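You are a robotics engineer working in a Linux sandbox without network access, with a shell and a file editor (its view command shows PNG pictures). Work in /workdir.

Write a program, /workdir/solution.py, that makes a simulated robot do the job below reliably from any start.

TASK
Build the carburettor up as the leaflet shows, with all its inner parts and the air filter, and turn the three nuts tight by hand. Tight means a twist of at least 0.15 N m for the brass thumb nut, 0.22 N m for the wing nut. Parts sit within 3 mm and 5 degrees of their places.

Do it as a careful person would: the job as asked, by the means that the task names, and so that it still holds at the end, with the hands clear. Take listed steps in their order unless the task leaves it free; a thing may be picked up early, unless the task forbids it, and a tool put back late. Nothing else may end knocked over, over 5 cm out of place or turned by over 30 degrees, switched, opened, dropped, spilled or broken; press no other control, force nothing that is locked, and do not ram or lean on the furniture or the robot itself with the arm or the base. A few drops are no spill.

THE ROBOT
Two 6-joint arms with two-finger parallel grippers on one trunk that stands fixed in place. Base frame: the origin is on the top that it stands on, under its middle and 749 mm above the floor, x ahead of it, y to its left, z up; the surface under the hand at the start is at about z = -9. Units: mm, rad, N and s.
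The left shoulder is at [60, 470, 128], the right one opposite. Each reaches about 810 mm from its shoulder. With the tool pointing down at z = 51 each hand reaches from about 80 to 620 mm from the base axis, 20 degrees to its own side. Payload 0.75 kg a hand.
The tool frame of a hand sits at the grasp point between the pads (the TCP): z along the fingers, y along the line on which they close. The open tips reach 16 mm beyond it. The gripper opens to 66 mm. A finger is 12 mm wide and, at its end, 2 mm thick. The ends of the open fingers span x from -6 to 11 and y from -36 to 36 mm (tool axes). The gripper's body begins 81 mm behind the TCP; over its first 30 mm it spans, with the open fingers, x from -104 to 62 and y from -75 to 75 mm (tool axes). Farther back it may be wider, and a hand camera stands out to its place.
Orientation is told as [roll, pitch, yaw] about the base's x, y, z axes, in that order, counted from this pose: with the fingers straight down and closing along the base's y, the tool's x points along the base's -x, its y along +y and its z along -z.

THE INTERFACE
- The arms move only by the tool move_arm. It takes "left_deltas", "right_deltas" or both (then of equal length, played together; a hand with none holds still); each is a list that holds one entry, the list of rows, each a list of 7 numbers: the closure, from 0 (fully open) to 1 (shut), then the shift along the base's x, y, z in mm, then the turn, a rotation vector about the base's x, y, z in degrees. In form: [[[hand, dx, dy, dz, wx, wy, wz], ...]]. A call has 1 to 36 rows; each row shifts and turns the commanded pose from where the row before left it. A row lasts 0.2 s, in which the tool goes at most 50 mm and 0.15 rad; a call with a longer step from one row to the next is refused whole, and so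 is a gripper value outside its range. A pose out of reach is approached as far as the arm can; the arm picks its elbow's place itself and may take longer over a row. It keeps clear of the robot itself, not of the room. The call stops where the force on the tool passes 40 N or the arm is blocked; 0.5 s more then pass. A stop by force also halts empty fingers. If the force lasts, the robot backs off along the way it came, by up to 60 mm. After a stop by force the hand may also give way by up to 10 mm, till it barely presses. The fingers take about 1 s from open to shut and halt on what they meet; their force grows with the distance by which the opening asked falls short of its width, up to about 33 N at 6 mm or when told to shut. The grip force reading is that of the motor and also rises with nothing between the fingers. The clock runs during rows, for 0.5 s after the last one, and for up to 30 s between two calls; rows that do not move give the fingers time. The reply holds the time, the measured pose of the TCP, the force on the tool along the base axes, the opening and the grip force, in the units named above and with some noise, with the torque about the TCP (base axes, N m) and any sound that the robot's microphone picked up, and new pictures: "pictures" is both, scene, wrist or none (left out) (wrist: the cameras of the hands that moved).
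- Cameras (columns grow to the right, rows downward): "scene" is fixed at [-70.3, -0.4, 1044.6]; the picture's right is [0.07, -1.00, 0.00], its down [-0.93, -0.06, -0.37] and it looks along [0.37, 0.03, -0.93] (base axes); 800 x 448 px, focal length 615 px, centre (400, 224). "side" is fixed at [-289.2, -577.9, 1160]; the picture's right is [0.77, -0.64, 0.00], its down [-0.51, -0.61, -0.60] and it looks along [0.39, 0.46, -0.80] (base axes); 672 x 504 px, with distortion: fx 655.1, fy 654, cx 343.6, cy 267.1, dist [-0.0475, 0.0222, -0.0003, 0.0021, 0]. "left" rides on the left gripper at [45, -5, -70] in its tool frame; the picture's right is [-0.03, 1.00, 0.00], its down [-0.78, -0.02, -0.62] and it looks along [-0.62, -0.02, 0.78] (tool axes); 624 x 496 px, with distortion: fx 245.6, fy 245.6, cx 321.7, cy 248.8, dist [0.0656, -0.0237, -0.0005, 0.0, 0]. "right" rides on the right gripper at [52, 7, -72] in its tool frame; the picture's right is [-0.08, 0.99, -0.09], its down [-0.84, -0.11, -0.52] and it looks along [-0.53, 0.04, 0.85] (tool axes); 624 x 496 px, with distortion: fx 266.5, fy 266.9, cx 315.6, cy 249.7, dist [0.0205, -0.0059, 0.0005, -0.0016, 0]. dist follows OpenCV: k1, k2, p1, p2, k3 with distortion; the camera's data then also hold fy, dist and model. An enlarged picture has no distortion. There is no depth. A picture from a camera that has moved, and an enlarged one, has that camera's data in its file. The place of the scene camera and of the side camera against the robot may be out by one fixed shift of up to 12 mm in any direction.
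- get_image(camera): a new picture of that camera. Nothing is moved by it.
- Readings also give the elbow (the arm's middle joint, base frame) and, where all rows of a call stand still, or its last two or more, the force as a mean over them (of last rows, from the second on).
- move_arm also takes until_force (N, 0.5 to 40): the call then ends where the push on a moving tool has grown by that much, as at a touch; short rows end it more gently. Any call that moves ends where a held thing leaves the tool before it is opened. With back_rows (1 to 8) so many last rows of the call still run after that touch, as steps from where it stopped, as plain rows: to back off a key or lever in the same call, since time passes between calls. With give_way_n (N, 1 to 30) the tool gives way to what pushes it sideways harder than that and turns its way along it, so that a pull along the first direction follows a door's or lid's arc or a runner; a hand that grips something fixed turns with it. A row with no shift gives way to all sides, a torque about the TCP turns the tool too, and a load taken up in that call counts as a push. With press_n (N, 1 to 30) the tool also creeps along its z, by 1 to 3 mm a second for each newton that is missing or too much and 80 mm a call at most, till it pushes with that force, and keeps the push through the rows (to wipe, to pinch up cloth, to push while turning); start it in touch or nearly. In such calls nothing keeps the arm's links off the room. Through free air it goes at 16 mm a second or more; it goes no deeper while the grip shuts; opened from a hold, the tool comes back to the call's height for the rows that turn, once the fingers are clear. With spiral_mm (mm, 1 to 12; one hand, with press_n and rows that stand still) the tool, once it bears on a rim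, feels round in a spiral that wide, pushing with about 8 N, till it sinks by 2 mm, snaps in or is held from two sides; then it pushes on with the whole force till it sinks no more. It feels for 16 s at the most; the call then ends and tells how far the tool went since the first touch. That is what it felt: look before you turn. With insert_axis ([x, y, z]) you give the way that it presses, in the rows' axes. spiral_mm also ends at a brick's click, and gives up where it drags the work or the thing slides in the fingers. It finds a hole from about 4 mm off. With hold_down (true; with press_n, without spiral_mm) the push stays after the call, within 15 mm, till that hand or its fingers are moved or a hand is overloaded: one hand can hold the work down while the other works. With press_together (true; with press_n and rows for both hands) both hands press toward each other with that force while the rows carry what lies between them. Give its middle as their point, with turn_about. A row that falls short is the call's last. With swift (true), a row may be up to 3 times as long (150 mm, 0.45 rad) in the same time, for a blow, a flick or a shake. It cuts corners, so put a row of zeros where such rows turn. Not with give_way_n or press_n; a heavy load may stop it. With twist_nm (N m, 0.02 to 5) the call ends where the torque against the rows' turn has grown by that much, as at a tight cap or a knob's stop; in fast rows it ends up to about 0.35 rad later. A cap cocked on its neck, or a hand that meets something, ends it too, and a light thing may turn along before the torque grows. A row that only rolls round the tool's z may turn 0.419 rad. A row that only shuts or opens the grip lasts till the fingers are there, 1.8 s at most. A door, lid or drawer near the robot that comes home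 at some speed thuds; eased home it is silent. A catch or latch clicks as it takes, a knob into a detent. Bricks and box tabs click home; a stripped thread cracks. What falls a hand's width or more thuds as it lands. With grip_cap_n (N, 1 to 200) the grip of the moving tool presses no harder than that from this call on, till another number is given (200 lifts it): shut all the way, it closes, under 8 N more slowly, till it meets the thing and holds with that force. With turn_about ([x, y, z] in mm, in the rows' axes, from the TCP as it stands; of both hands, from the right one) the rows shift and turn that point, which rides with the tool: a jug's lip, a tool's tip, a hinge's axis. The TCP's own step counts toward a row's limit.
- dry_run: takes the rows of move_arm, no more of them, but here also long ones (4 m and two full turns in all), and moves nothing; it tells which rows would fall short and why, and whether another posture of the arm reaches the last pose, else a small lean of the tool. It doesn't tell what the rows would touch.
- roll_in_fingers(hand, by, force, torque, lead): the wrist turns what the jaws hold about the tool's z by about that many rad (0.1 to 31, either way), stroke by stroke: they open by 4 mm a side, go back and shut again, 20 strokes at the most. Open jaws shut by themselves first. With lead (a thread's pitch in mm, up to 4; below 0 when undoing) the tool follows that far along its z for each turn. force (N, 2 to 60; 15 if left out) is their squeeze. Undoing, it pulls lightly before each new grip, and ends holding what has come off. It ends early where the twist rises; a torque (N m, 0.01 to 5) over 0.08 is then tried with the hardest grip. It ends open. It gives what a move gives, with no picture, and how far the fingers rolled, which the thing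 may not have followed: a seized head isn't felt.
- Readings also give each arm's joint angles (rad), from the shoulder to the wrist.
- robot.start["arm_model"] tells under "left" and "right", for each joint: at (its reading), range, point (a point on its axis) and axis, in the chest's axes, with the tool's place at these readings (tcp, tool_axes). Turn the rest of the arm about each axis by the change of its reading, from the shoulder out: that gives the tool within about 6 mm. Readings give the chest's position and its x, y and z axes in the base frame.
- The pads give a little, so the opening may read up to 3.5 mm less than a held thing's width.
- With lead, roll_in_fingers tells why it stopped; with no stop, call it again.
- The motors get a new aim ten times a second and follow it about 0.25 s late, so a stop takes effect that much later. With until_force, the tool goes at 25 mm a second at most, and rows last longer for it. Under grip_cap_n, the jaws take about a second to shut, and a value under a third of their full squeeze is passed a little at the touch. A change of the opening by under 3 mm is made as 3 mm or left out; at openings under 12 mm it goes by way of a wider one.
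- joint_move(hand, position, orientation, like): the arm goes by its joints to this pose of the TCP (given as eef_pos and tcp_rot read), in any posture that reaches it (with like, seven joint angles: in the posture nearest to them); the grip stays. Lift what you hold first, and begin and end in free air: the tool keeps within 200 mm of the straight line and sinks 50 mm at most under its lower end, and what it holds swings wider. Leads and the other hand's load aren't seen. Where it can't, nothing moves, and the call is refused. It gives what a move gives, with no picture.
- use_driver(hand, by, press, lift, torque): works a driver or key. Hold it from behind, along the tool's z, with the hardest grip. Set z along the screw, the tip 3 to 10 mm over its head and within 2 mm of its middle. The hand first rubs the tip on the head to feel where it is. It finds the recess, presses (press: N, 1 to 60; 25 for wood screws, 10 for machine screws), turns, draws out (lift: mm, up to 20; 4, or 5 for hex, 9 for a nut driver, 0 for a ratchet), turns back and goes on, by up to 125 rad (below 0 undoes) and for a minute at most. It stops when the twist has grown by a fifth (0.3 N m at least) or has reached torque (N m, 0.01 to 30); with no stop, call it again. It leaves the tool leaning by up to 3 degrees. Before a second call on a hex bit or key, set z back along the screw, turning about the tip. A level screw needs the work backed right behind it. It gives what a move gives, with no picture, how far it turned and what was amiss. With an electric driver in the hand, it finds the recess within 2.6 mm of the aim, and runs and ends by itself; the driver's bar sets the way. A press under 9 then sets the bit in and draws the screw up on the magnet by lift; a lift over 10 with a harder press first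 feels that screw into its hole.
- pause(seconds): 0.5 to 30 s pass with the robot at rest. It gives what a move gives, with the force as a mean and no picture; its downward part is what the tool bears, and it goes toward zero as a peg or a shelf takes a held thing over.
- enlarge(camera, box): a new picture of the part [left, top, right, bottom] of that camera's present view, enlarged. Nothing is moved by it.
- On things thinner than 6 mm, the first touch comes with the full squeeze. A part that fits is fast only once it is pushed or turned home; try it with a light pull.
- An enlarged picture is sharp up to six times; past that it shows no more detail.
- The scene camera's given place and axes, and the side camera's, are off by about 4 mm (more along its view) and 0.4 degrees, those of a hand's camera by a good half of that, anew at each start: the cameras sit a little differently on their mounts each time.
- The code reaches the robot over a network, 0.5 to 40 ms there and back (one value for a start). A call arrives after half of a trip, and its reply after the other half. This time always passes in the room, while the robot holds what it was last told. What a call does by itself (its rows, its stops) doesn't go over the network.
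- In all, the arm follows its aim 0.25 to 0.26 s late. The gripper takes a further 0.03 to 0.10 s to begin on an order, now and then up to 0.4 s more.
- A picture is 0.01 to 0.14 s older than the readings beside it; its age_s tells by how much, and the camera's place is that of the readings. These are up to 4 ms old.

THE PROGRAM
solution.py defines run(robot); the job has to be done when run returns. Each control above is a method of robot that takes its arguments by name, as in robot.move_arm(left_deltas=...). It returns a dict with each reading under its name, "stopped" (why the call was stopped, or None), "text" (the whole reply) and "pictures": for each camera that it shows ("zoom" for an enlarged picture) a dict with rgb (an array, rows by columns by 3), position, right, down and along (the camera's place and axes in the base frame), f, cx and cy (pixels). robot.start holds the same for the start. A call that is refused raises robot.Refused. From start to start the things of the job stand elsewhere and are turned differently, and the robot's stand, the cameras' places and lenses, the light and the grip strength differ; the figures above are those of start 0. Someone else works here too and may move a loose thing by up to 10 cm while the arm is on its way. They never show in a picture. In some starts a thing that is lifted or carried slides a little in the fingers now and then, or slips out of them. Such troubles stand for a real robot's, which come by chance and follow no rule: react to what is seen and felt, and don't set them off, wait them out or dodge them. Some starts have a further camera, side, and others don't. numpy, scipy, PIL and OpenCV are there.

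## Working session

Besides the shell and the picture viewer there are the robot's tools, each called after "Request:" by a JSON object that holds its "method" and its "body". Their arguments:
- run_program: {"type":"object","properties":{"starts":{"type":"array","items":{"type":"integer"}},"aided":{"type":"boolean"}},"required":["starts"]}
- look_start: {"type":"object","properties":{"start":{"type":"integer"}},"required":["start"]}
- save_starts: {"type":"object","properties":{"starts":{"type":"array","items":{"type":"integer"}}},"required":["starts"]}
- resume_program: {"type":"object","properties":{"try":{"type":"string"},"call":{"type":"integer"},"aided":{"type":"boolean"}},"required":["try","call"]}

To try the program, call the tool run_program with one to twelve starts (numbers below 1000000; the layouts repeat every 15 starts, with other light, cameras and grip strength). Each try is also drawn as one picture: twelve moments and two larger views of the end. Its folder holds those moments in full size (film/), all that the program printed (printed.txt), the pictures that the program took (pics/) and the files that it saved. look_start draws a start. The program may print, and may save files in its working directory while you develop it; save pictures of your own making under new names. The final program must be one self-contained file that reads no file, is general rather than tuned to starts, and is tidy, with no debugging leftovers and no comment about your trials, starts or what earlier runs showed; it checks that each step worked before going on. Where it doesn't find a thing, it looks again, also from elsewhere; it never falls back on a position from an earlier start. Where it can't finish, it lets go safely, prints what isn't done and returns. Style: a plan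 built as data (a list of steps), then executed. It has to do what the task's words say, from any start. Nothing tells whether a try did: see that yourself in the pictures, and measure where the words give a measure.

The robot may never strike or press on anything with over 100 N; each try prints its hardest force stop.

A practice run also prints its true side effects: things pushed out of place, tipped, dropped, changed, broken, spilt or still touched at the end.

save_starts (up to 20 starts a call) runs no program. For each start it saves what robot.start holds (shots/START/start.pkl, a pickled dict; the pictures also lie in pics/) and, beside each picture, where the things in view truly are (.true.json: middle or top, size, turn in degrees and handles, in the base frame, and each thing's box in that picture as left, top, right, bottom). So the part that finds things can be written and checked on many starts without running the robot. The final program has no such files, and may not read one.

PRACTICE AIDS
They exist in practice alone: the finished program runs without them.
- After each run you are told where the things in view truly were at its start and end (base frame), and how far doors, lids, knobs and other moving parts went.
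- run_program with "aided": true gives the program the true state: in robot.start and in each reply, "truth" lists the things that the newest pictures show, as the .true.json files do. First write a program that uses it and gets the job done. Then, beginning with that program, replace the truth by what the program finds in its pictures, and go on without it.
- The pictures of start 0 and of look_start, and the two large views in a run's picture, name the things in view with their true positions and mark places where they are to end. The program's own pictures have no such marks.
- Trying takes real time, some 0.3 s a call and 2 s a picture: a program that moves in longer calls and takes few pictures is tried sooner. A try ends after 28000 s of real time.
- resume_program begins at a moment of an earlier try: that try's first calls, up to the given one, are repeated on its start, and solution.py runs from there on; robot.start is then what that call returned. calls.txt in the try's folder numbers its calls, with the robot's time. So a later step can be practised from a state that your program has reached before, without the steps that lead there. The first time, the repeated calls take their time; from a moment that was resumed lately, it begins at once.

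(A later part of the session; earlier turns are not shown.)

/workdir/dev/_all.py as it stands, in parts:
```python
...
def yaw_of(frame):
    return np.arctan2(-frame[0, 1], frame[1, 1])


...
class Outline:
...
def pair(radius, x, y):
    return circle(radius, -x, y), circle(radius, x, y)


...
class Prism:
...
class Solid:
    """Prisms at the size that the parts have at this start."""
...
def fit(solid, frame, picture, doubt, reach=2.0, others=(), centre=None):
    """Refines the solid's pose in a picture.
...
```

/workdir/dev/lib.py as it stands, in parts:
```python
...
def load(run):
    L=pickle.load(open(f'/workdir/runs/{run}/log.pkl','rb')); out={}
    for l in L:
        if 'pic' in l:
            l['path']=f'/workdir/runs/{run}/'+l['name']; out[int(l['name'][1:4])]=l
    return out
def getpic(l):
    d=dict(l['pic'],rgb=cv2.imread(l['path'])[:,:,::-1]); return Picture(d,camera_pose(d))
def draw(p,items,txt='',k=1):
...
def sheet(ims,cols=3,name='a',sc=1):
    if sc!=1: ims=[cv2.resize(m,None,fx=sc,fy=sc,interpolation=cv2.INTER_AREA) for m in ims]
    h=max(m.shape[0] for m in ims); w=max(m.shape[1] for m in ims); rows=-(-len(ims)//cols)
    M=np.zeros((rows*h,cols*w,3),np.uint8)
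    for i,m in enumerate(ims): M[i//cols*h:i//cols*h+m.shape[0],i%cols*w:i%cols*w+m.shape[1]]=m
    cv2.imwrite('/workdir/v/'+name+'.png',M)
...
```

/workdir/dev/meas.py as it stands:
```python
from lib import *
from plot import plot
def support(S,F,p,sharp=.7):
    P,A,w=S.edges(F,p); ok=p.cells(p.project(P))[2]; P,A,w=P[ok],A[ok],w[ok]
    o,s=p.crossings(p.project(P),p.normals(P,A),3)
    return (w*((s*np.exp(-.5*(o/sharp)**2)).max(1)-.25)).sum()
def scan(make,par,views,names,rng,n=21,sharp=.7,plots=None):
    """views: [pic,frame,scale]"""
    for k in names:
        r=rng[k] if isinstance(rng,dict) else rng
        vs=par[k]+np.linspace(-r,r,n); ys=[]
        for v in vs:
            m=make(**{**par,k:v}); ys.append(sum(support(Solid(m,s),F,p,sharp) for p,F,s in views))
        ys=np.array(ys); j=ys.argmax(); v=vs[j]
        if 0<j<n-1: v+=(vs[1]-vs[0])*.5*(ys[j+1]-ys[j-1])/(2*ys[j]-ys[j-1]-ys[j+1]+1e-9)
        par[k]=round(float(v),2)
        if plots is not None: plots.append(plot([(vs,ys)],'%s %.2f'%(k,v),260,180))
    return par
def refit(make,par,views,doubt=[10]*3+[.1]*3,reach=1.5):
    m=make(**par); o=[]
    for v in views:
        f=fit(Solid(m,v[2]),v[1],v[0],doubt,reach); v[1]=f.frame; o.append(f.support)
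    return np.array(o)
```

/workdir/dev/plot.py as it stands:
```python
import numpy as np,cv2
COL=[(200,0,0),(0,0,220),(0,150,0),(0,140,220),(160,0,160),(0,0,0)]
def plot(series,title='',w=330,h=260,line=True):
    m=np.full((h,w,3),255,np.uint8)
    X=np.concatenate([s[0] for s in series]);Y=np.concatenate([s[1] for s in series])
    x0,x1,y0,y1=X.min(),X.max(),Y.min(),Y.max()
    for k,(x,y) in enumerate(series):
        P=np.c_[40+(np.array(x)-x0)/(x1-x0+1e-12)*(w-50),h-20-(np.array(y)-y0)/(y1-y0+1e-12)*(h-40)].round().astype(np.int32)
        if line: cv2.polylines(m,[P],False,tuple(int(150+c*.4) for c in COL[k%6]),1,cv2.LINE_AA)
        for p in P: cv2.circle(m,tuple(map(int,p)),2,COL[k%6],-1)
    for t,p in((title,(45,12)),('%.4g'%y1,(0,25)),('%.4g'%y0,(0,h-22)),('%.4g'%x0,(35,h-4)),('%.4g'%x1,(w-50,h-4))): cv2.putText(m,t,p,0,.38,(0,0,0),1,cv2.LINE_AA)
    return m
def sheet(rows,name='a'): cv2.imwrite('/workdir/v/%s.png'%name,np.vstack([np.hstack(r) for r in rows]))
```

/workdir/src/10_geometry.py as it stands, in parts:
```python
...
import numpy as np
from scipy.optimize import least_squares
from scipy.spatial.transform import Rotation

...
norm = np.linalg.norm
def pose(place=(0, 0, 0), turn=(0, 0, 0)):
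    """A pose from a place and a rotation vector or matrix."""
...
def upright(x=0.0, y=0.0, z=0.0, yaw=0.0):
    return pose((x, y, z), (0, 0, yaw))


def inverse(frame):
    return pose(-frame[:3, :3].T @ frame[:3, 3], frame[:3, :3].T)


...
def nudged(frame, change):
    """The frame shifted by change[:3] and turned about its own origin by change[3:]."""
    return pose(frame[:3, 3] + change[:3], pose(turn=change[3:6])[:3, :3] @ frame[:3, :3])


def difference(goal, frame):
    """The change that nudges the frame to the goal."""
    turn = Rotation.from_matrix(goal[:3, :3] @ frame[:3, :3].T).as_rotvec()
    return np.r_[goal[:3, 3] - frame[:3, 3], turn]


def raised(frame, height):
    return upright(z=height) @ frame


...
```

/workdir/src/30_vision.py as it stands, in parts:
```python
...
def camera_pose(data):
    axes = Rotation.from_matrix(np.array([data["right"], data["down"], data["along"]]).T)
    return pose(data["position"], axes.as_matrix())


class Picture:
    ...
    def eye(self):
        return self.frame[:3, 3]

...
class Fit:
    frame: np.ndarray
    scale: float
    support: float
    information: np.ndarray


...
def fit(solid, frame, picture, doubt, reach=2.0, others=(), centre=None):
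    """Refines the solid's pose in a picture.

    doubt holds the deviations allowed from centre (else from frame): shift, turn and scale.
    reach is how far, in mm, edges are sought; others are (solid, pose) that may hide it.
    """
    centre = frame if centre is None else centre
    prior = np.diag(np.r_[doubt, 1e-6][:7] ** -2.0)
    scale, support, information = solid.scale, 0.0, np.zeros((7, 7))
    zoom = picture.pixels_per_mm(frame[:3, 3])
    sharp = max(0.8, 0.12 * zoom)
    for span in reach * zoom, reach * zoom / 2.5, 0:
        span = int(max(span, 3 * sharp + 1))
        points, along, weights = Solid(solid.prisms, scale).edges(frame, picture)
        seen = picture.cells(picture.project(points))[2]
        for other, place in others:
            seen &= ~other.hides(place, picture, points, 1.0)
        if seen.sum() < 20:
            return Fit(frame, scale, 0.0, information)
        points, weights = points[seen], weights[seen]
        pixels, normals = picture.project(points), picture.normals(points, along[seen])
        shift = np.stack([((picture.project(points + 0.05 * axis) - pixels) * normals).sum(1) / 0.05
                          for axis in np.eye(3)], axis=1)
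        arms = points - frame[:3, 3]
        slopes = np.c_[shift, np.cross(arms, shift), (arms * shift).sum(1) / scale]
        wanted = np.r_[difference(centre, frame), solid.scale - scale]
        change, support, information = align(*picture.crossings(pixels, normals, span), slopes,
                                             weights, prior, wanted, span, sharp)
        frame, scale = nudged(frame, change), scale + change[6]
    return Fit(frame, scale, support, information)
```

View /workdir/v/a.png

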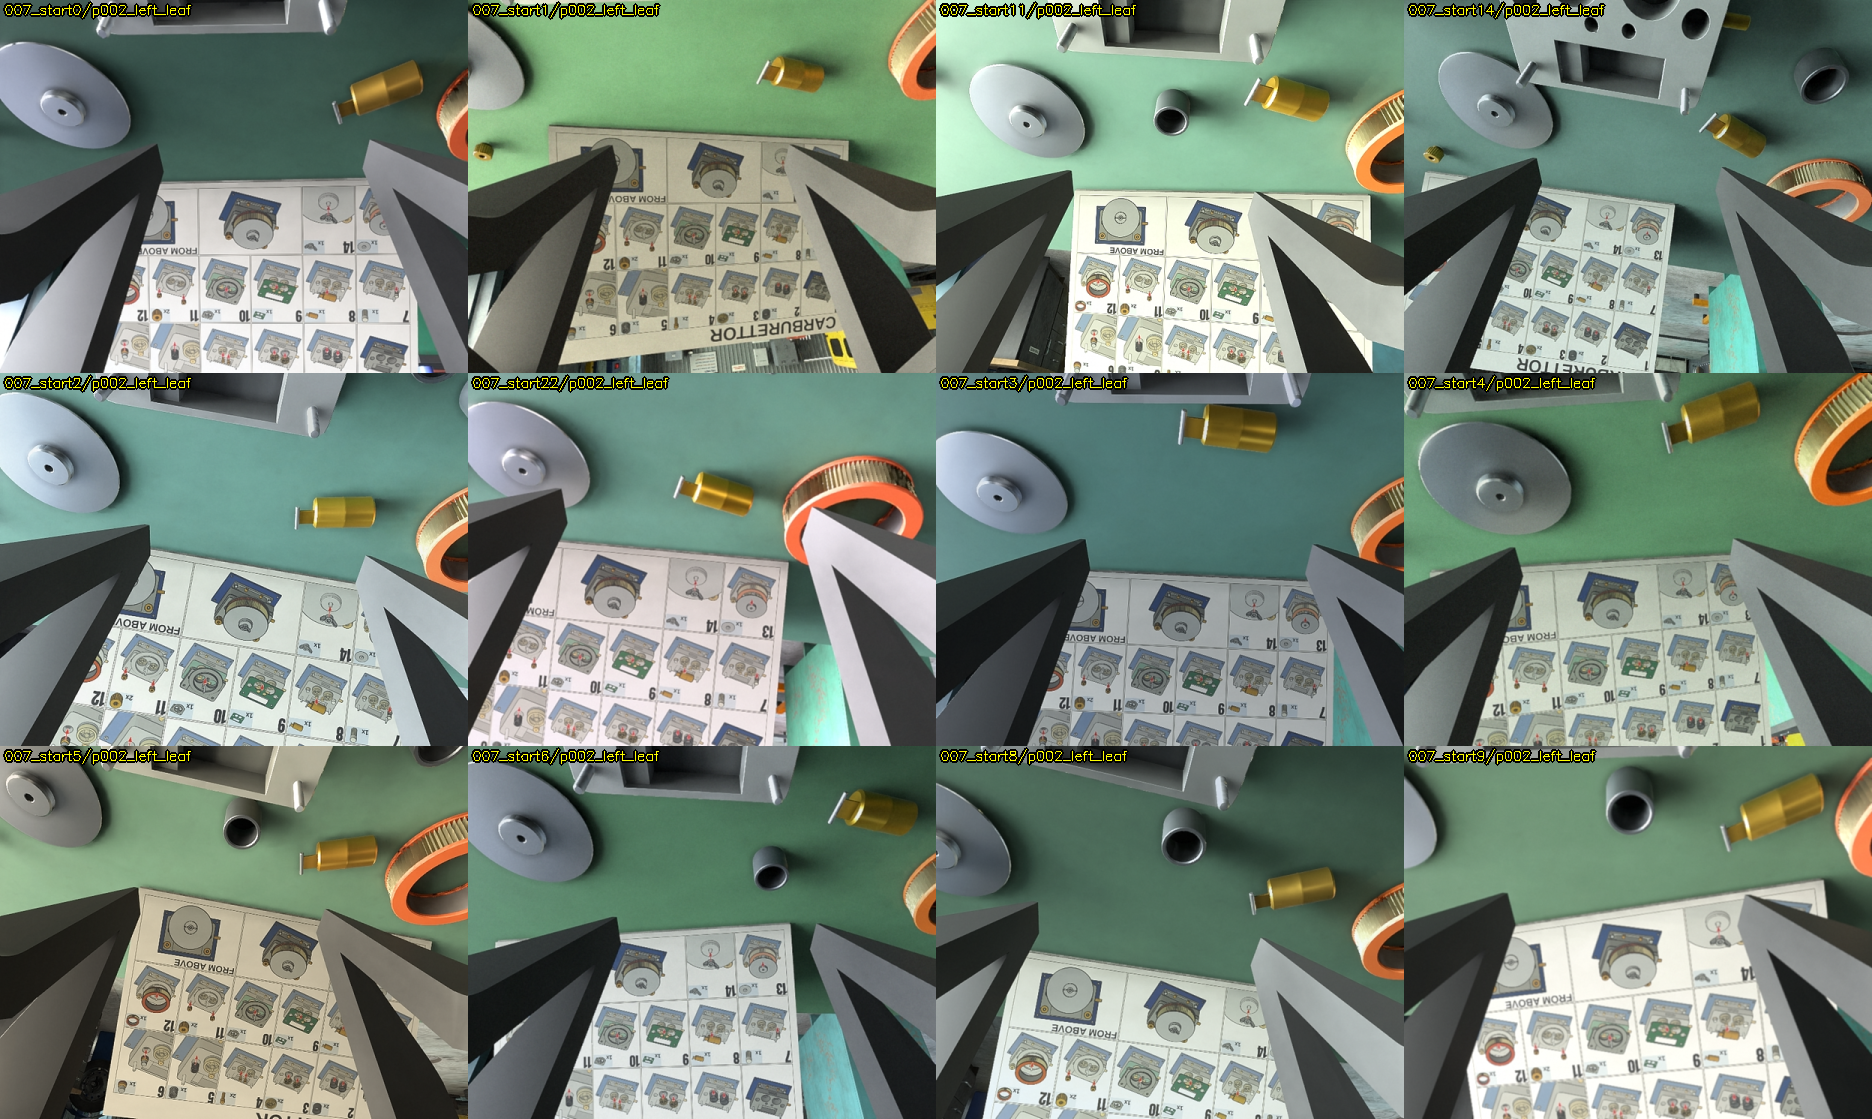

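View /workdir/v/b.png

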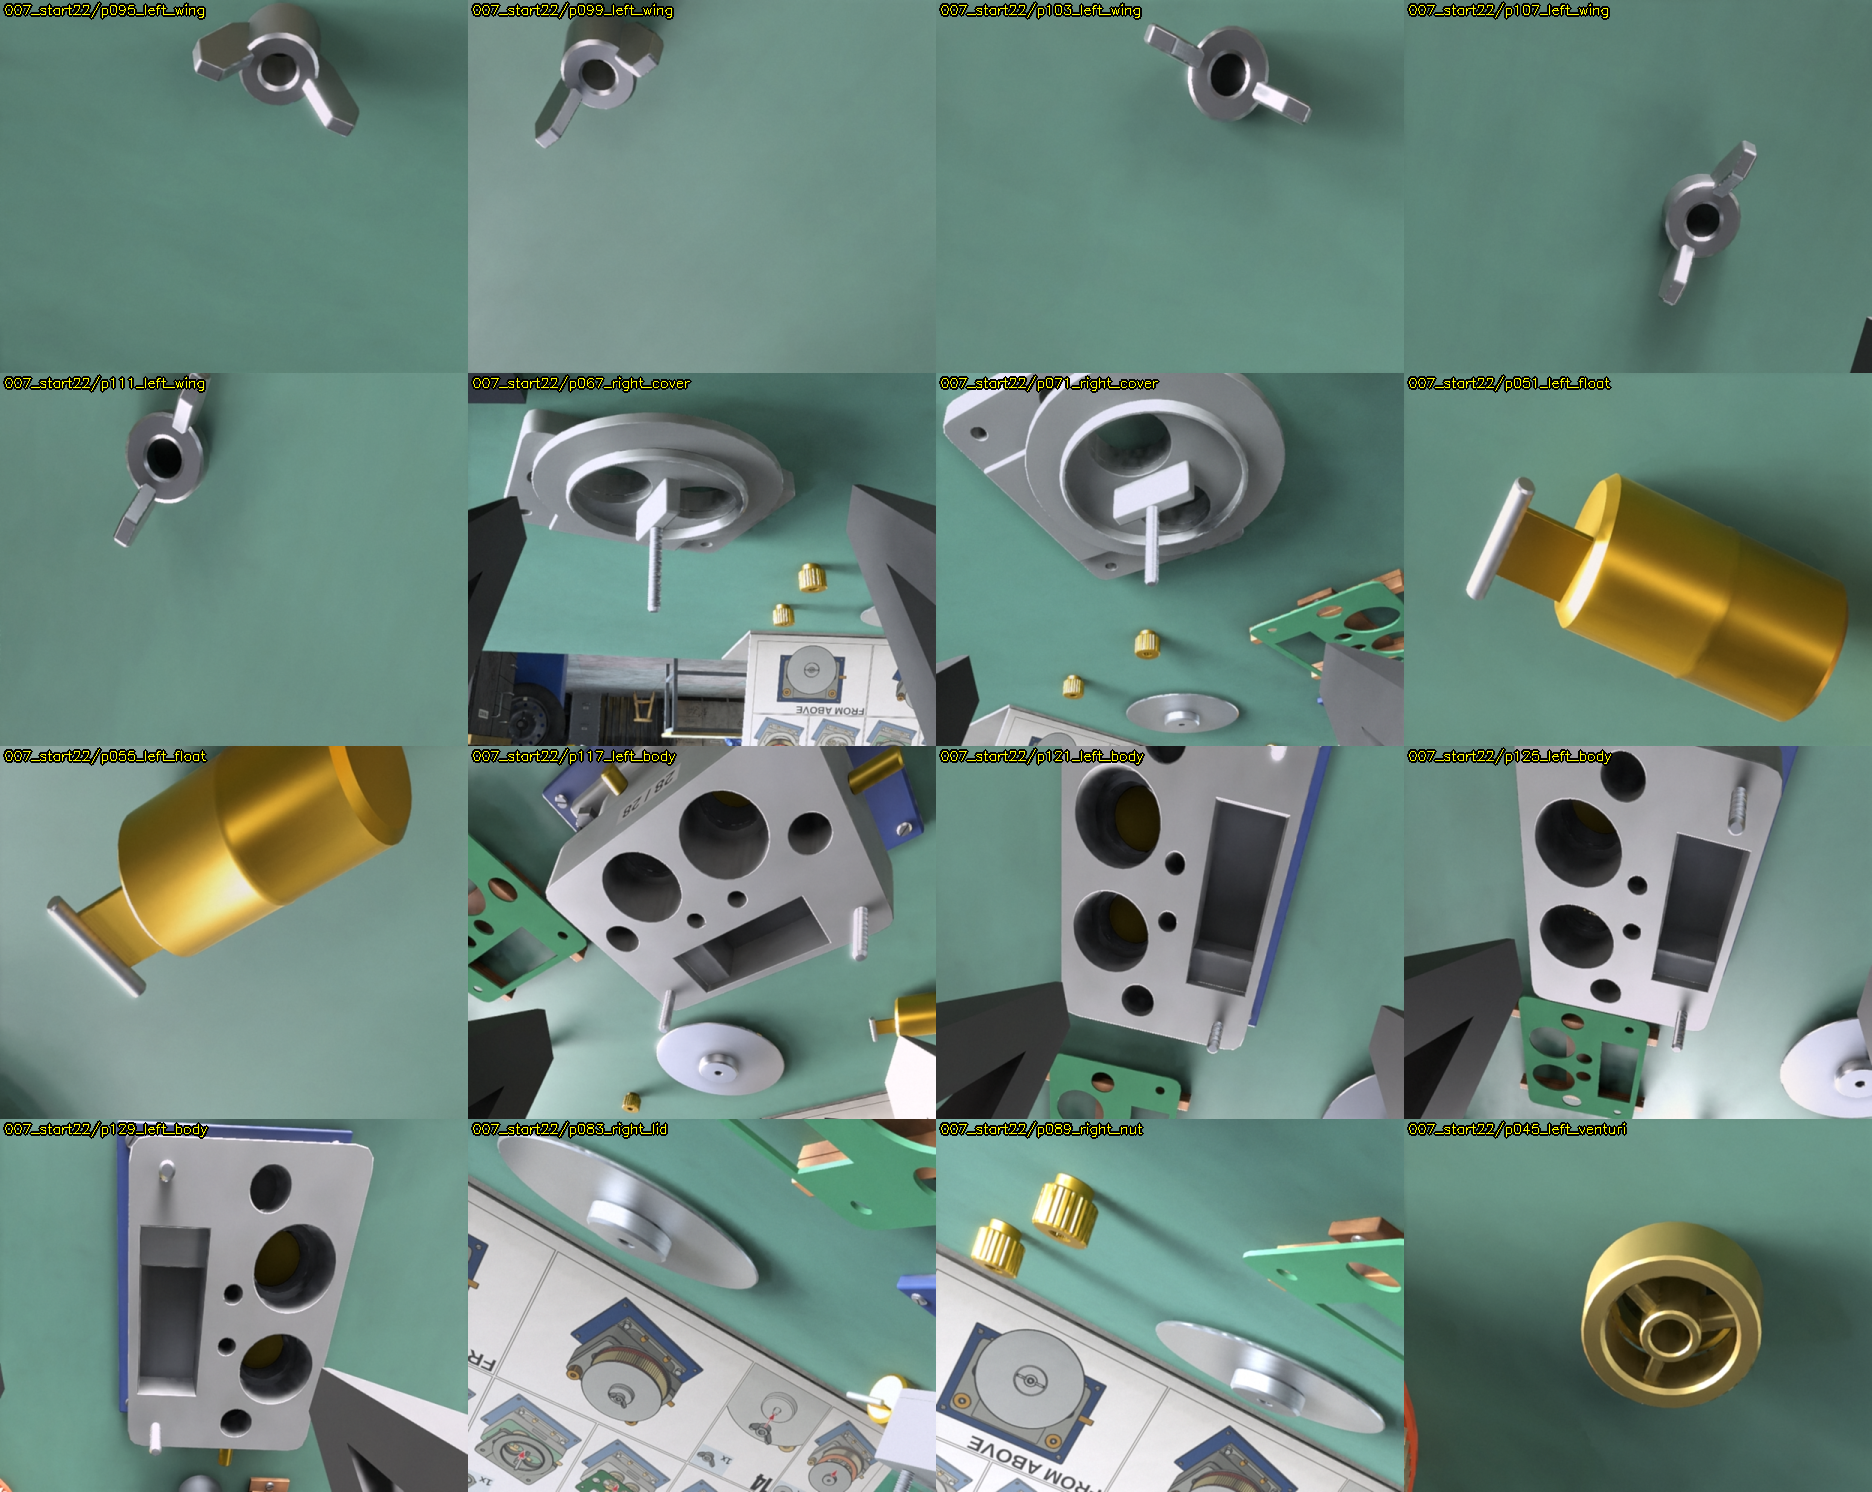

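```bash
cd /workdir && python - <<'E'
import pickle
for s in (0,7,14,23):
    d=pickle.load(open(f'shots/{s}/start.pkl','rb')); m=d['arm_model']['left']
    print(s,str(m)[:150],d['chest position'],d['chest axes'],d['left_eef_pos'],d['right_eef_pos'],{k:(v['rgb'].shape,round(v['f'])) for k,v in d['pictures'].items()})
print(list(d))
E
cat > src/15_kinematics.py <<'E'
# ---------------------------------------------------------------------------------------------
# Kinematics of the two arms
# ---------------------------------------------------------------------------------------------

SHOULDERS = {"left": np.array([60.0, 470, 128]), "right": np.array([60.0, -470, 128])}
LINKS = [((0, 0, 0), 2), ((0, 0, 0), 1), ((59.55, 0, 300), 1),
         ((200, 0, 0), 0), ((100, 0, 0), 1), ((70, 0, 0), 0)]
FLANGE = pose((129.8, 0, 0), (0, np.pi / 2, 0))
JOINT_RANGE = np.array([[-2.6, -1.7, -1.48, -2.0, 0.35, -2.98], [2.6, 1.16, 1.5, 2.0, 2.14, 2.98]])
FINGERS_DOWN = pose(turn=(0, np.pi, 0))


def link_frames(side, joints):
    """The frames of the six joints, and last that of the tool."""
    frames = [pose(SHOULDERS[side])]
    for (offset, axis), angle in zip(LINKS, joints):
        frames.append(frames[-1] @ pose(offset, np.eye(3)[axis] * angle))
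    return frames[1:] + [frames[-1] @ FLANGE]


def tool_at(side, joints):
    return link_frames(side, joints)[-1]


def joints_for(side, tool):
    """The joint angles for this pose of the tool; past its reach, those of the stretched arm."""
    x, y, z = tool[:3, 3] - 199.8 * tool[:3, 2] - SHOULDERS[side]
    upper, fore = np.hypot(59.55, 300), 300
    span = np.clip(norm((x, y, z)), 50, upper + fore - 0.01)
    heading, rise = np.arctan2(y, x), np.arctan2(z, np.hypot(x, y))
    lift = rise + np.arccos((upper ** 2 + span ** 2 - fore ** 2) / (2 * upper * span))
    dip = np.arccos((fore ** 2 + span ** 2 - upper ** 2) / (2 * fore * span)) - rise
    shoulder = np.arctan2(300, 59.55) - lift
    wrist = (upright(yaw=heading) @ pose(turn=(0, dip, 0)))[:3, :3].T @ tool[:3, :3] @ FLANGE[:3, :3].T
    return np.array([heading, shoulder, dip - shoulder, np.arctan2(wrist[1, 0], -wrist[2, 0]),
                     np.arccos(np.clip(wrist[0, 0], -1, 1)), np.arctan2(wrist[0, 1], wrist[0, 2])])


def read_pose(reading, side):
    turn = Rotation.from_euler("xyz", reading[side + "_tcp_rot"]).as_matrix()
    return pose(reading[side + "_eef_pos"], turn) @ FINGERS_DOWN


E
cat > src/40_calibration.py <<'E'
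# ---------------------------------------------------------------------------------------------
# Calibration: where the body, the cameras and the hands truly are
# ---------------------------------------------------------------------------------------------

UNKNOWNS = {
    "body": [30, 30, 20, 0, 0, 0.1],
    "scale": [0.03, 0, 0, 0, 0, 0],
    **{name: [8, 8, 8, 0.006, 0.006, 0.006] for name in ("scene", "side")},
    **{side: [2.5, 2.5, 2.5, 0.004, 0.004, 0.004] for side in SHOULDERS},
    **{side + " joints": [0.015, 0.015, 0.015, 0.04, 0.04, 0.04] for side in SHOULDERS},
}
PLAY = np.array([0.8, 1.5, 1.5, 1.5, 1.5, 1.5]) * 1e-3
USUAL_SCALE = 0.96


@dataclass
class Sighting:
    """The body (at scale 1) or a camera's own fingers, in that camera's frame."""
    camera: str
    seen: np.ndarray
    noise: np.ndarray
    joints: np.ndarray
    moment: int
    fingers: bool
    slopes: np.ndarray = None


class Calibration:
    """Least squares over all sightings for the UNKNOWNS, with a Gaussian process for the play."""

    def __init__(self, start):
        self.mounts = {name: camera_pose(data) for name, data in start["pictures"].items()}
        for side in SHOULDERS:
            self.mounts[side] = inverse(read_pose(start, side)) @ self.mounts[side]
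        self.prior = np.concatenate(list(UNKNOWNS.values())) ** 2
        self.begin(pose())

    def begin(self, body):
        self.first_body, self.sightings = body, []
        self.state, self.spread, self.pulls = np.zeros(len(self.prior)), np.diag(self.prior), []

    def value(self, name, state=None):
        first = 6 * list(UNKNOWNS).index(name)
        return (self.state if state is None else state)[..., first:first + 6]

    @property
    def body(self):
        return nudged(self.first_body, self.value("body"))

    @property
    def scale(self):
        return USUAL_SCALE + self.value("scale")[0]

    def mount(self, camera):
        """A fixed camera in the base frame, a hand's camera in the tool's frame."""
        return nudged(self.mounts[camera], self.value(camera))

    def likeness(self, side, joints, moment):
        """How far each sighting shares its play with this posture at this moment."""
        return np.array([(one.camera == side) * (0.25 * (one.moment == moment) + 0.75 * np.exp(
            -norm(one.joints - joints) / 1.5 - abs(one.moment - moment) / 40)) for one in self.sightings])

    def offsets(self, side, joints, moment):
        """True minus read joint angles."""
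        play = self.likeness(side, joints, moment) @ self.pulls
        return self.value(side + " joints") + PLAY * play

    def error(self, sighting):
        camera = self.mount(sighting.camera)
        if sighting.fingers:
            return difference(camera @ sighting.seen, pose())
        if sighting.camera in SHOULDERS:
            joints = sighting.joints + self.value(sighting.camera + " joints")
            camera = tool_at(sighting.camera, joints) @ camera
        return difference(camera @ scaled(sighting.seen, self.scale), self.body)

    def play_slopes(self, sighting):
        if sighting.camera not in SHOULDERS:
            return np.zeros((6, 6))
        return self.value(sighting.camera + " joints", sighting.slopes) * PLAY

    def add(self, camera, picture, found, joints=np.zeros(6), moment=0, fingers=False):
        """Takes in a fit, unless it contradicts what is known."""
        seen = scaled(inverse(picture.frame) @ found.frame, 1 if fingers else 1 / self.scale)
        floor = [0.1] * 3 + ([0.02] * 3 if fingers else [0.002, 0.002, 0.001])
        new = Sighting(camera, seen, found.spread + np.diag(floor) ** 2, joints, moment, fingers)
        state, error, errors = self.state, self.error(new), []
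        for step in np.eye(len(state)):
            self.state = state + 1e-5 * step
            errors.append(self.error(new))
        self.state, new.slopes = state, (errors - error).T / 1e-5
        play = self.play_slopes(new)
        expected = new.slopes @ self.spread @ new.slopes.T + play @ play.T + new.noise
        self.surprise = error @ np.linalg.solve(expected, error)  #D
        if error @ np.linalg.solve(expected, error) > 45:
            return False
        self.sightings = self.sightings[:30] + self.sightings[30:][-30:] + [new]
        self.solve()
        return True

    def solve(self):
        slopes = np.vstack([one.slopes for one in self.sightings])
        play = np.vstack([self.play_slopes(one) for one in self.sightings])
        alike = [self.likeness(one.camera, one.joints, one.moment) for one in self.sightings]
        gain = (slopes * self.prior).T
        weights = np.linalg.inv(slopes @ gain + play @ play.T * np.kron(alike, np.ones((6, 6)))
                                + block_diag(*[one.noise for one in self.sightings]))
        for _ in range(3):
            errors = np.concatenate([self.error(one) for one in self.sightings])
            pulls = weights @ (slopes @ self.state - errors)
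            self.state = gain @ pulls
        self.evidence = np.linalg.slogdet(weights)[1] - pulls @ (slopes @ self.state - errors)  #D
        self.spread = np.diag(self.prior) - gain @ weights @ gain.T
        self.pulls = (play * pulls[:, None]).reshape(-1, 6, 6).sum(1)


E
python - <<'E'
import re
p='src/10_geometry.py'; s=open(p).read()
s=s.replace("from scipy.optimize import least_squares\n","from scipy.linalg import block_diag\n")
s=s.replace('''def raised(frame''','''def scaled(frame, scale):
    return pose(frame[:3, 3] * scale, frame[:3, :3])


def raised(frame''')
open(p,'w').write(s)
p='src/30_vision.py'; s=open(p).read()
s=s.replace('''    frame: np.ndarray
    scale: float
    support: float
    information: np.ndarray
''','''    """A pose, the share of the model's edges that the picture bears out, and the covariance."""
    frame: np.ndarray
    support: float
    spread: np.ndarray
''')
s=s.replace("from frame): shift, turn and scale.","from frame), in shift and turn.")
s=s.replace('''    prior = np.diag(np.r_[doubt, 1e-6][:7] ** -2.0)
    scale, support, information = solid.scale, 0.0, np.zeros((7, 7))
''','''    prior = np.diag(np.power(doubt, -2.0)) if np.ndim(doubt) == 1 else np.linalg.inv(doubt)
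''')
s=s.replace("Solid(solid.prisms, scale).edges","solid.edges").replace("return Fit(frame, scale, 0.0, information)","return Fit(centre, 0.0, np.eye(6) * 1e4)")
s=s.replace('''        arms = points - frame[:3, 3]
        slopes = np.c_[shift, np.cross(arms, shift), (arms * shift).sum(1) / scale]
        wanted = np.r_[difference(centre, frame), solid.scale - scale]
''','''        slopes = np.c_[shift, np.cross(points - frame[:3, 3], shift)]
''').replace("weights, prior, wanted, span, sharp)","weights, prior, difference(centre, frame), span, sharp)")
s=s.replace('''        frame, scale = nudged(frame, change), scale + change[6]
    return Fit(frame, scale, support, information)''','''        frame = nudged(frame, change)
    return Fit(frame, support, np.linalg.inv(information + np.eye(6) * 1e-4))''')
open(p,'w').write(s)
E
cat > dev/t7.py <<'E'
from meas import *
def body(hx=69,hy=49,c=8,d=30,rb=18.25,bx=23,by=-25,rs=8.5,sx=53,sy=-9,re=4.4,ex=12,ey=1,cx=38,cy=15,cyy=29,ux=57,uy=34,uh=25.7,ur=3,px=80,py=60.8,pz=66.3,py0=0,bev=0,lx=24,lz=3):
    return [Prism('grey',-d,0,Outline(hx,hy,c),(*pair(rb,bx,by),*pair(rs,sx,sy),*pair(re,ex,ey),Outline(cx,cy,0,0,cyy)),blind=True),
 *[Prism('grey',0,uh,c) for c in pair(ur,ux,uy)],Prism('blue',-70,-pz,Outline(px,py,0,0,py0))]
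V={}
for run,sc in(('006_start22',.934),('006_start23',.947)):
    L=load(run); C=pickle.load(open(run+'.pkl','rb'))
    for i,(c,sup,s) in C.items():
        if sup>.6 and s>.45:
            p=getpic(L[i]); V[run,i]=([p,p.frame@inverse(c),sc],L[i])
if __name__=='__main__':
  import inspect
  par={k:v.default for k,v in inspect.signature(body).parameters.items()}
  views=[v for v,l in V.values() if l['cam'] in SHOULDERS][::4]
  for it in range(2):
    print(refit(body,par,views).mean()); pl=[]
    scan(body,par,views,'hx hy rb bx by rs sx sy re ex ey cx cy cyy ux uy ur px py py0'.split(),.5,7,plots=pl)
    scan(body,par,views,'d uh pz'.split(),1.5,7,plots=pl); print(par)
E
cd dev; time python t7.py
```

```text
0 {'at': [0.62605, -0.25063, 0.0, 1.57307, -0.00052, 1.82788, 0.62448], 'range': [[-3.05433, 3.05433], [-1.81514, 1.22173], [0.0, 0.0], [0.03491, 3.1066 [0.1, 0.2, 127.9] [[1.0, -0.0002, 0.0], [0.0002, 1.0, 0.0], [0.0, 0.0, 1.0]] [280.9, 310.6, 307.3] [290.2, -10.4, 243.9] {'scene': ((448, 800, 3), 615), 'right': ((496, 624, 3), 266), 'left': ((496, 624, 3), 246), 'side': ((504, 672, 3), 655)}
7 {'at': [0.5791, -0.06074, 0.0, 1.39714, -0.00122, 1.81689, 0.5784], 'range': [[-3.05433, 3.05433], [-1.81514, 1.22173], [0.0, 0.0], [0.03491, 3.10669] [0.1, 0.0, 128.1] [[1.0, 0.0, 0.0], [0.0, 1.0, 0.0], [0.0, 0.0, 1.0]] [337.0, 289.2, 301.0] [395.5, -469.8, 204.4] {'scene': ((448, 800, 3), 588), 'right': ((496, 624, 3), 274), 'left': ((496, 624, 3), 226), 'side': ((504, 672, 3), 642)}
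14 {'at': [0.62832, -0.18099, 0.0, 1.33518, -0.00297, 1.9977, 0.6271], 'range': [[-3.05433, 3.05433], [-1.81514, 1.22173], [0.0, 0.0], [0.03491, 3.10669] [0.1, 0.0, 128.1] [[1.0, 0.0, 0.0], [0.0, 1.0, 0.0], [0.0, 0.0, 1.0]] [284.4, 307.5, 355.5] [394.7, -470.7, 203.6] {'scene': ((448, 800, 3), 512), 'right': ((496, 624, 3), 281), 'left': ((496, 624, 3), 219), 'side': ((504, 672, 3), 636)}
23 {'at': [0.62762, -0.20525, 0.0, 1.43082, 0.00105, 1.92545, 0.62692], 'range': [[-3.05433, 3.05433], [-1.81514, 1.22173], [0.0, 0.0], [0.03491, 3.10669 [0.0, -0.2, 127.9] [[1.0, 0.0, 0.0], [0.0, 1.0, 0.0], [0.0, 0.0, 1.0]] [284.6, 306.6, 335.6] [394.9, -469.4, 203.7] {'scene': ((448, 800, 3), 601), 'right': ((496, 624, 3), 253), 'left': ((496, 624, 3), 270), 'side': ((504, 672, 3), 534)}
['stopped', 'text', 'time_s', 'left_eef_pos', 'left_tcp_rot', 'left_force', 'left_ft_torque', 'left_finger_gap', 'left_grasp_force', 'left_joint angles', 'left_elbow', 'right_eef_pos', 'right_tcp_rot', 'right_force', 'right_ft_torque', 'right_finger_gap', 'right_grasp_force', 'right_joint angles', 'right_elbow', 'chest position', 'chest axes', 'pictures', 'arm_model']
0.747333786173704
{'hx': 68.97, 'hy': 48.97, 'c': 8, 'd': 30.0, 'rb': 18.11, 'bx': 23.05, 'by': -25.06, 'rs': 8.35, 'sx': 53.1, 'sy': -9.06, 're': 4.27, 'ex': 12.02, 'ey': 0.94, 'cx': 38.18, 'cy': 15.06, 'cyy': 28.94, 'ux': 57.07, 'uy': 34.09, 'uh': 25.7, 'ur': 2.95, 'px': 79.9, 'py': 60.81, 'pz': 66.33, 'py0': -0.02, 'bev': 0, 'lx': 24, 'lz': 3}
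0.7563909313897148
{'hx': 68.97, 'hy': 48.95, 'c': 8, 'd': 29.99, 'rb': 18.07, 'bx': 23.06, 'by': -25.06, 'rs': 8.33, 'sx': 53.09, 'sy': -9.07, 're': 4.25, 'ex': 12.02, 'ey': 0.93, 'cx': 38.2, 'cy': 15.04, 'cyy': 28.92, 'ux': 57.09, 'uy': 34.1, 'uh': 25.69, 'ur': 2.93, 'px': 79.86, 'py': 60.83, 'pz': 66.32, 'py0': -0.04, 'bev': 0, 'lx': 24, 'lz': 3}
real	0m18.616s
user	0m18.665s
sys	0m0.064s
```

```bash
cd /workdir/dev && cat > t8.py <<'E'
from t7 import *
import inspect
views=[v for v,l in V.values() if l['cam'] in SHOULDERS][::4]
for g in (1.5,2.2):
  par={k:v.default for k,v in inspect.signature(body).parameters.items()}
  for v in views: v[0].smooth=cv2.GaussianBlur(((v[0].rgb/160.)**g*160).astype(np.float32),(0,0),1.)
  for it in range(2):
    print(refit(body,par,views).mean()); pl=[]
    scan(body,par,views,'hx hy rb bx by rs sx sy re ex ey cx cy cyy ux uy ur px py'.split(),.3,5,plots=pl)
  print(par)
E
time python t8.py
```

```text
0.7484866226748458
0.7564004206053854
{'hx': 68.95, 'hy': 48.94, 'c': 8, 'd': 30, 'rb': 18.1, 'bx': 23.05, 'by': -25.06, 'rs': 8.37, 'sx': 53.08, 'sy': -9.07, 're': 4.29, 'ex': 12.03, 'ey': 0.92, 'cx': 38.2, 'cy': 15.07, 'cyy': 28.93, 'ux': 57.09, 'uy': 34.12, 'uh': 25.7, 'ur': 2.93, 'px': 79.87, 'py': 60.85, 'pz': 66.3, 'py0': 0, 'bev': 0, 'lx': 24, 'lz': 3}
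0.7500268235101508
0.7584836050488071
{'hx': 68.94, 'hy': 48.91, 'c': 8, 'd': 30, 'rb': 18.14, 'bx': 23.05, 'by': -25.06, 'rs': 8.41, 'sx': 53.08, 'sy': -9.08, 're': 4.34, 'ex': 12.03, 'ey': 0.91, 'cx': 38.22, 'cy': 15.1, 'cyy': 28.92, 'ux': 57.08, 'uy': 34.13, 'uh': 25.7, 'ur': 2.93, 'px': 79.86, 'py': 60.87, 'pz': 66.3, 'py0': 0, 'bev': 0, 'lx': 24, 'lz': 3}
real	0m22.317s
user	0m22.318s
sys	0m0.140s
```

```bash
cd /workdir/dev && cat > t9.py <<'E'
from t7 import *
import lib
M=body(rb=18.15,rs=8.4,re=4.3,cx=38.2,cy=15.1,ur=2.95); D={}
for (run,i),(v,l) in V.items():
    f=fit(Solid(M,v[2]),v[1],v[0],[10]*3+[.1]*3,1.5)
    D.setdefault(run,[]).append((l['cam'],scaled(inverse(v[0].frame)@f.frame,1/v[2]),f.spread,joints_for(l['cam'],read_pose(l['r'],l['cam'])) if l['cam'] in SHOULDERS else np.zeros(6),i,f.frame))
pickle.dump(D,open('sight.pkl','wb'))
E
python t9.py; cat > t10.py <<'E'
from lib import *
import lib,types
D=pickle.load(open('/workdir/dev/sight.pkl','rb'))
def calib(run,verbose=False):
    st=pickle.load(open('/workdir/shots/%s/start.pkl'%run.split('start')[1],'rb')); C=Calibration(st); F=D[run][0][5]; C.begin(upright(*F[:3,3],yaw_of(F))); E=[]
    for cam,seen,spread,q,i,F in D[run]:
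        fr=C.mount(cam)
        if cam in SHOULDERS: fr=tool_at(cam,q+(C.offsets(cam,q,i//2) if C.sightings else 0))@fr
        f=Fit(fr@scaled(seen,C.scale),1,spread); e=difference(f.frame,C.body)*[1,1,1,57.3,57.3,57.3]; n=sum(s.camera==cam for s in C.sightings)
        t=time.time(); ok=C.add(cam,types.SimpleNamespace(frame=fr),f,q,i//2)
        if verbose and (n<8 or not ok): print(cam,i,ok,'%.1f'%C.surprise,e,'%.4f'%C.scale,C.body[:3,3],'%.2f'%(time.time()-t))
        if n>=8: E.append(e)
    return C,np.array(E)
if __name__=='__main__':
    C,E=calib('006_start22',True); print(E.std(0),C.evidence); print(C.state.reshape(-1,6)*1e3,np.sqrt(np.diag(C.spread)).reshape(-1,6)*1e3)
    for pl in([.8,1.5,1.5,1.5,1.5,1.5],[.8,.8,.8,.8,.8,.8],[.8,.8,.8,3,3,3],[2,3,3,1.5,1.5,1.5]):
        lib.PLAY[:]=np.array(pl)*1e-3
        for run in D:
            C,E=calib(run); print(pl,run,np.sqrt((E**2).mean(0)),len(C.sightings),C.evidence)
E
time python t10.py
```

```text
scene 3 True 1.5 [  5.65   0.66 -30.     0.07   0.35  -0.  ] 0.9415 [320.7   60.16  52.84] 0.00
side 17 True 3.3 [-8.39 10.09  3.73 -0.13  0.42 -0.3 ] 0.9339 [315.49  63.29  63.24] 0.00
left 140 True 3.5 [ 1.71 25.21 -1.8   2.6  -0.83 -1.22] 0.9384 [315.21  69.98  59.95] 0.01
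left 142 True 1.8 [-3.63 -3.37 -0.53 -0.35 -0.13 -0.02] 0.9383 [313.98  70.67  60.39] 0.01
left 144 True 4.9 [-0.05  0.74 -0.26 -0.22 -0.36 -0.04] 0.9378 [313.05  72.09  62.02] 0.01
left 146 True 2.2 [-0.78  0.41 -0.58 -0.13  0.02  0.08] 0.9359 [312.53  73.92  64.16] 0.01
left 148 True 5.7 [ 1.04 -0.45  0.51  0.37  0.01  0.11] 0.9322 [312.72  75.57  67.01] 0.01
left 150 True 0.9 [ 0.38 -0.33 -0.05  0.08 -0.06 -0.05] 0.9314 [312.6   75.47  67.36] 0.01
left 152 True 0.9 [-0.37  0.3  -0.57  0.02  0.02  0.08] 0.9319 [312.65  75.18  66.08] 0.01
left 154 True 2.9 [ 0.45 -0.4  -0.22  0.   -0.3   0.01] 0.9332 [313.05  75.14  64.47] 0.01
left 200 False 52.8 [ 1.39 -0.19 -2.27  0.38 -0.92  0.35] 0.9342 [313.88  75.2   62.26] 0.01
right 222 True 5.0 [ 1.97 -9.87 -7.84  1.12  4.23 -4.12] 0.9350 [314.31  75.74  62.72] 0.03
right 224 True 3.1 [-1.74  0.02 -1.4   0.38  0.18  0.14] 0.9353 [313.5   75.08  62.64] 0.03
right 240 True 8.3 [ 0.19 -1.6   0.8  -0.4  -0.15 -0.04] 0.9355 [313.67  75.14  62.56] 0.03
right 242 True 6.5 [-1.23  0.07 -1.66  0.22  0.08  0.17] 0.9354 [312.91  74.6   62.42] 0.03
right 246 True 3.7 [-0.48 -0.07  0.53 -0.31 -0.08  0.06] 0.9352 [313.3   74.95  62.5 ] 0.03
right 250 True 7.5 [-0.81 -1.01  0.16 -0.22  0.26  0.09] 0.9354 [313.73  75.11  62.46] 0.03
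right 252 True 21.6 [ 0.31  0.09 -0.31  0.11  0.73  0.12] 0.9351 [313.8   75.42  62.79] 0.03
right 256 True 7.0 [ 0.43  0.89 -0.85  0.2  -0.17  0.01] 0.9350 [313.91  75.41  62.64] 0.03
[0.53 0.4  0.56 0.17 0.26 0.12] 1371.885416793404
[[   25.5  14281.35  3196.89     0.       0.      -3.11]
 [  -24.54     0.       0.       0.       0.       0.  ]
 [-5460.64 14550.83  3801.9      0.24    -4.75    -2.8 ]
 [ 1779.83  6400.83 -3135.14     2.12    -6.28     2.15]
 [-2983.18   456.75  2662.77    -2.9     -1.19    -0.12]
 [ 1078.     601.68  -227.44    -3.19     0.12    -0.35]
 [   10.99    -6.64    -1.55   -37.76   -18.97   -12.04]
 [   18.95     3.4      1.16   -66.67    -8.35   -31.47]] [[ 657.89  541.92  674.72    0.      0.      1.5 ]
 [   1.22    0.      0.      0.      0.      0.  ]
 [2581.96 2427.38 1657.29    2.11    2.23    1.92]
 [2352.62 2000.46 2074.8     2.1     2.19    1.93]
 [ 195.06  242.71  448.79    0.69    0.67    3.97]
 [ 333.06  393.93  723.91    1.33    1.36    3.97]
 [   1.63    1.79    2.22    0.88    1.46    4.26]
 [   1.71    2.58    3.49    1.7     2.44    5.03]]
[0.8, 1.5, 1.5, 1.5, 1.5, 1.5] 006_start22 [0.54 0.4  0.57 0.18 0.27 0.12] 46 1371.885416793404
[0.8, 1.5, 1.5, 1.5, 1.5, 1.5] 006_start23 [1.09 0.55 0.91 0.38 0.37 0.13] 31 823.5355167396167
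[0.8, 0.8, 0.8, 0.8, 0.8, 0.8] 006_start22 [0.52 0.37 0.55 0.18 0.28 0.12] 46 1408.3350857493058
[0.8, 0.8, 0.8, 0.8, 0.8, 0.8] 006_start23 [0.79 0.82 0.96 0.4  0.37 0.12] 30 779.4029355463153
[0.8, 0.8, 0.8, 3, 3, 3] 006_start22 [0.54 0.43 0.58 0.18 0.27 0.12] 46 1314.3942855717398
[0.8, 0.8, 0.8, 3, 3, 3] 006_start23 [0.87 1.05 1.04 0.4  0.36 0.15] 31 769.5954776352032
[2, 3, 3, 1.5, 1.5, 1.5] 006_start22 [0.61 0.44 0.64 0.17 0.27 0.12] 47 1275.3578474246458
[2, 3, 3, 1.5, 1.5, 1.5] 006_start23 [1.07 0.59 0.79 0.38 0.37 0.13] 32 788.3740777554573
real	0m6.105s
user	0m11.365s
sys	0m0.084s
```

```bash
cd /workdir/dev && export OMP_NUM_THREADS=1 && cat > t11.py <<'E'
from t7 import *
from t10 import calib,D
M=body(rb=18.15,rs=8.4,re=4.3,cx=38.2,cy=15.1,ur=2.95); ims=[]
for run in D:
    C,_=calib(run); R=[]
    for cam,seen,spread,q,i,F in D[run]:
        e=C.error(Sighting(cam,seen,None,q,0,False))*[1,1,1,57.3,57.3,57.3]; R.append((norm(e[3:]),i,e,F,np.sqrt(np.diag(spread))*[1,1,1,57.3,57.3,57.3]))
    R.sort(key=lambda r:-r[0]); print(np.median(np.abs([r[2] for r in R]),0)*1.48,np.median([r[4] for r in R],0))
    for r in R[:3]:
        print(r[1],r[2],r[4]); v=V[run,r[1]][0]; ims.append(draw(v[0],[(Solid(M,v[2]),r[3])],str(r[1])))
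sheet(ims)
E
python t11.py
```

```text
[0.38 0.31 0.22 0.17 0.19 0.09] [0.06 0.06 0.14 0.08 0.09 0.06]
200 [ 1.49 -0.05 -2.48  0.4  -0.94  0.36] [0.15 0.06 0.17 0.11 0.1  0.11]
156 [ 0.64 -0.14  0.08 -0.49 -0.39  0.1 ] [0.05 0.06 0.16 0.13 0.21 0.06]
252 [ 0.55 -0.37 -0.58 -0.03  0.57  0.05] [0.04 0.1  0.15 0.08 0.08 0.05]
[0.32 0.46 0.43 0.19 0.16 0.08] [0.05 0.05 0.11 0.09 0.09 0.06]
256 [ 0.13 -0.61 -0.72 -0.33  1.39  0.04] [0.05 0.04 0.11 0.07 0.09 0.05]
158 [-0.72  1.05 -1.56  1.05 -0.05 -0.18] [0.07 0.05 0.19 0.09 0.09 0.06]
168 [-3.93 -1.11  2.45  0.91 -0.24 -0.  ] [0.09 0.12 0.58 0.5  0.45 0.12]
```

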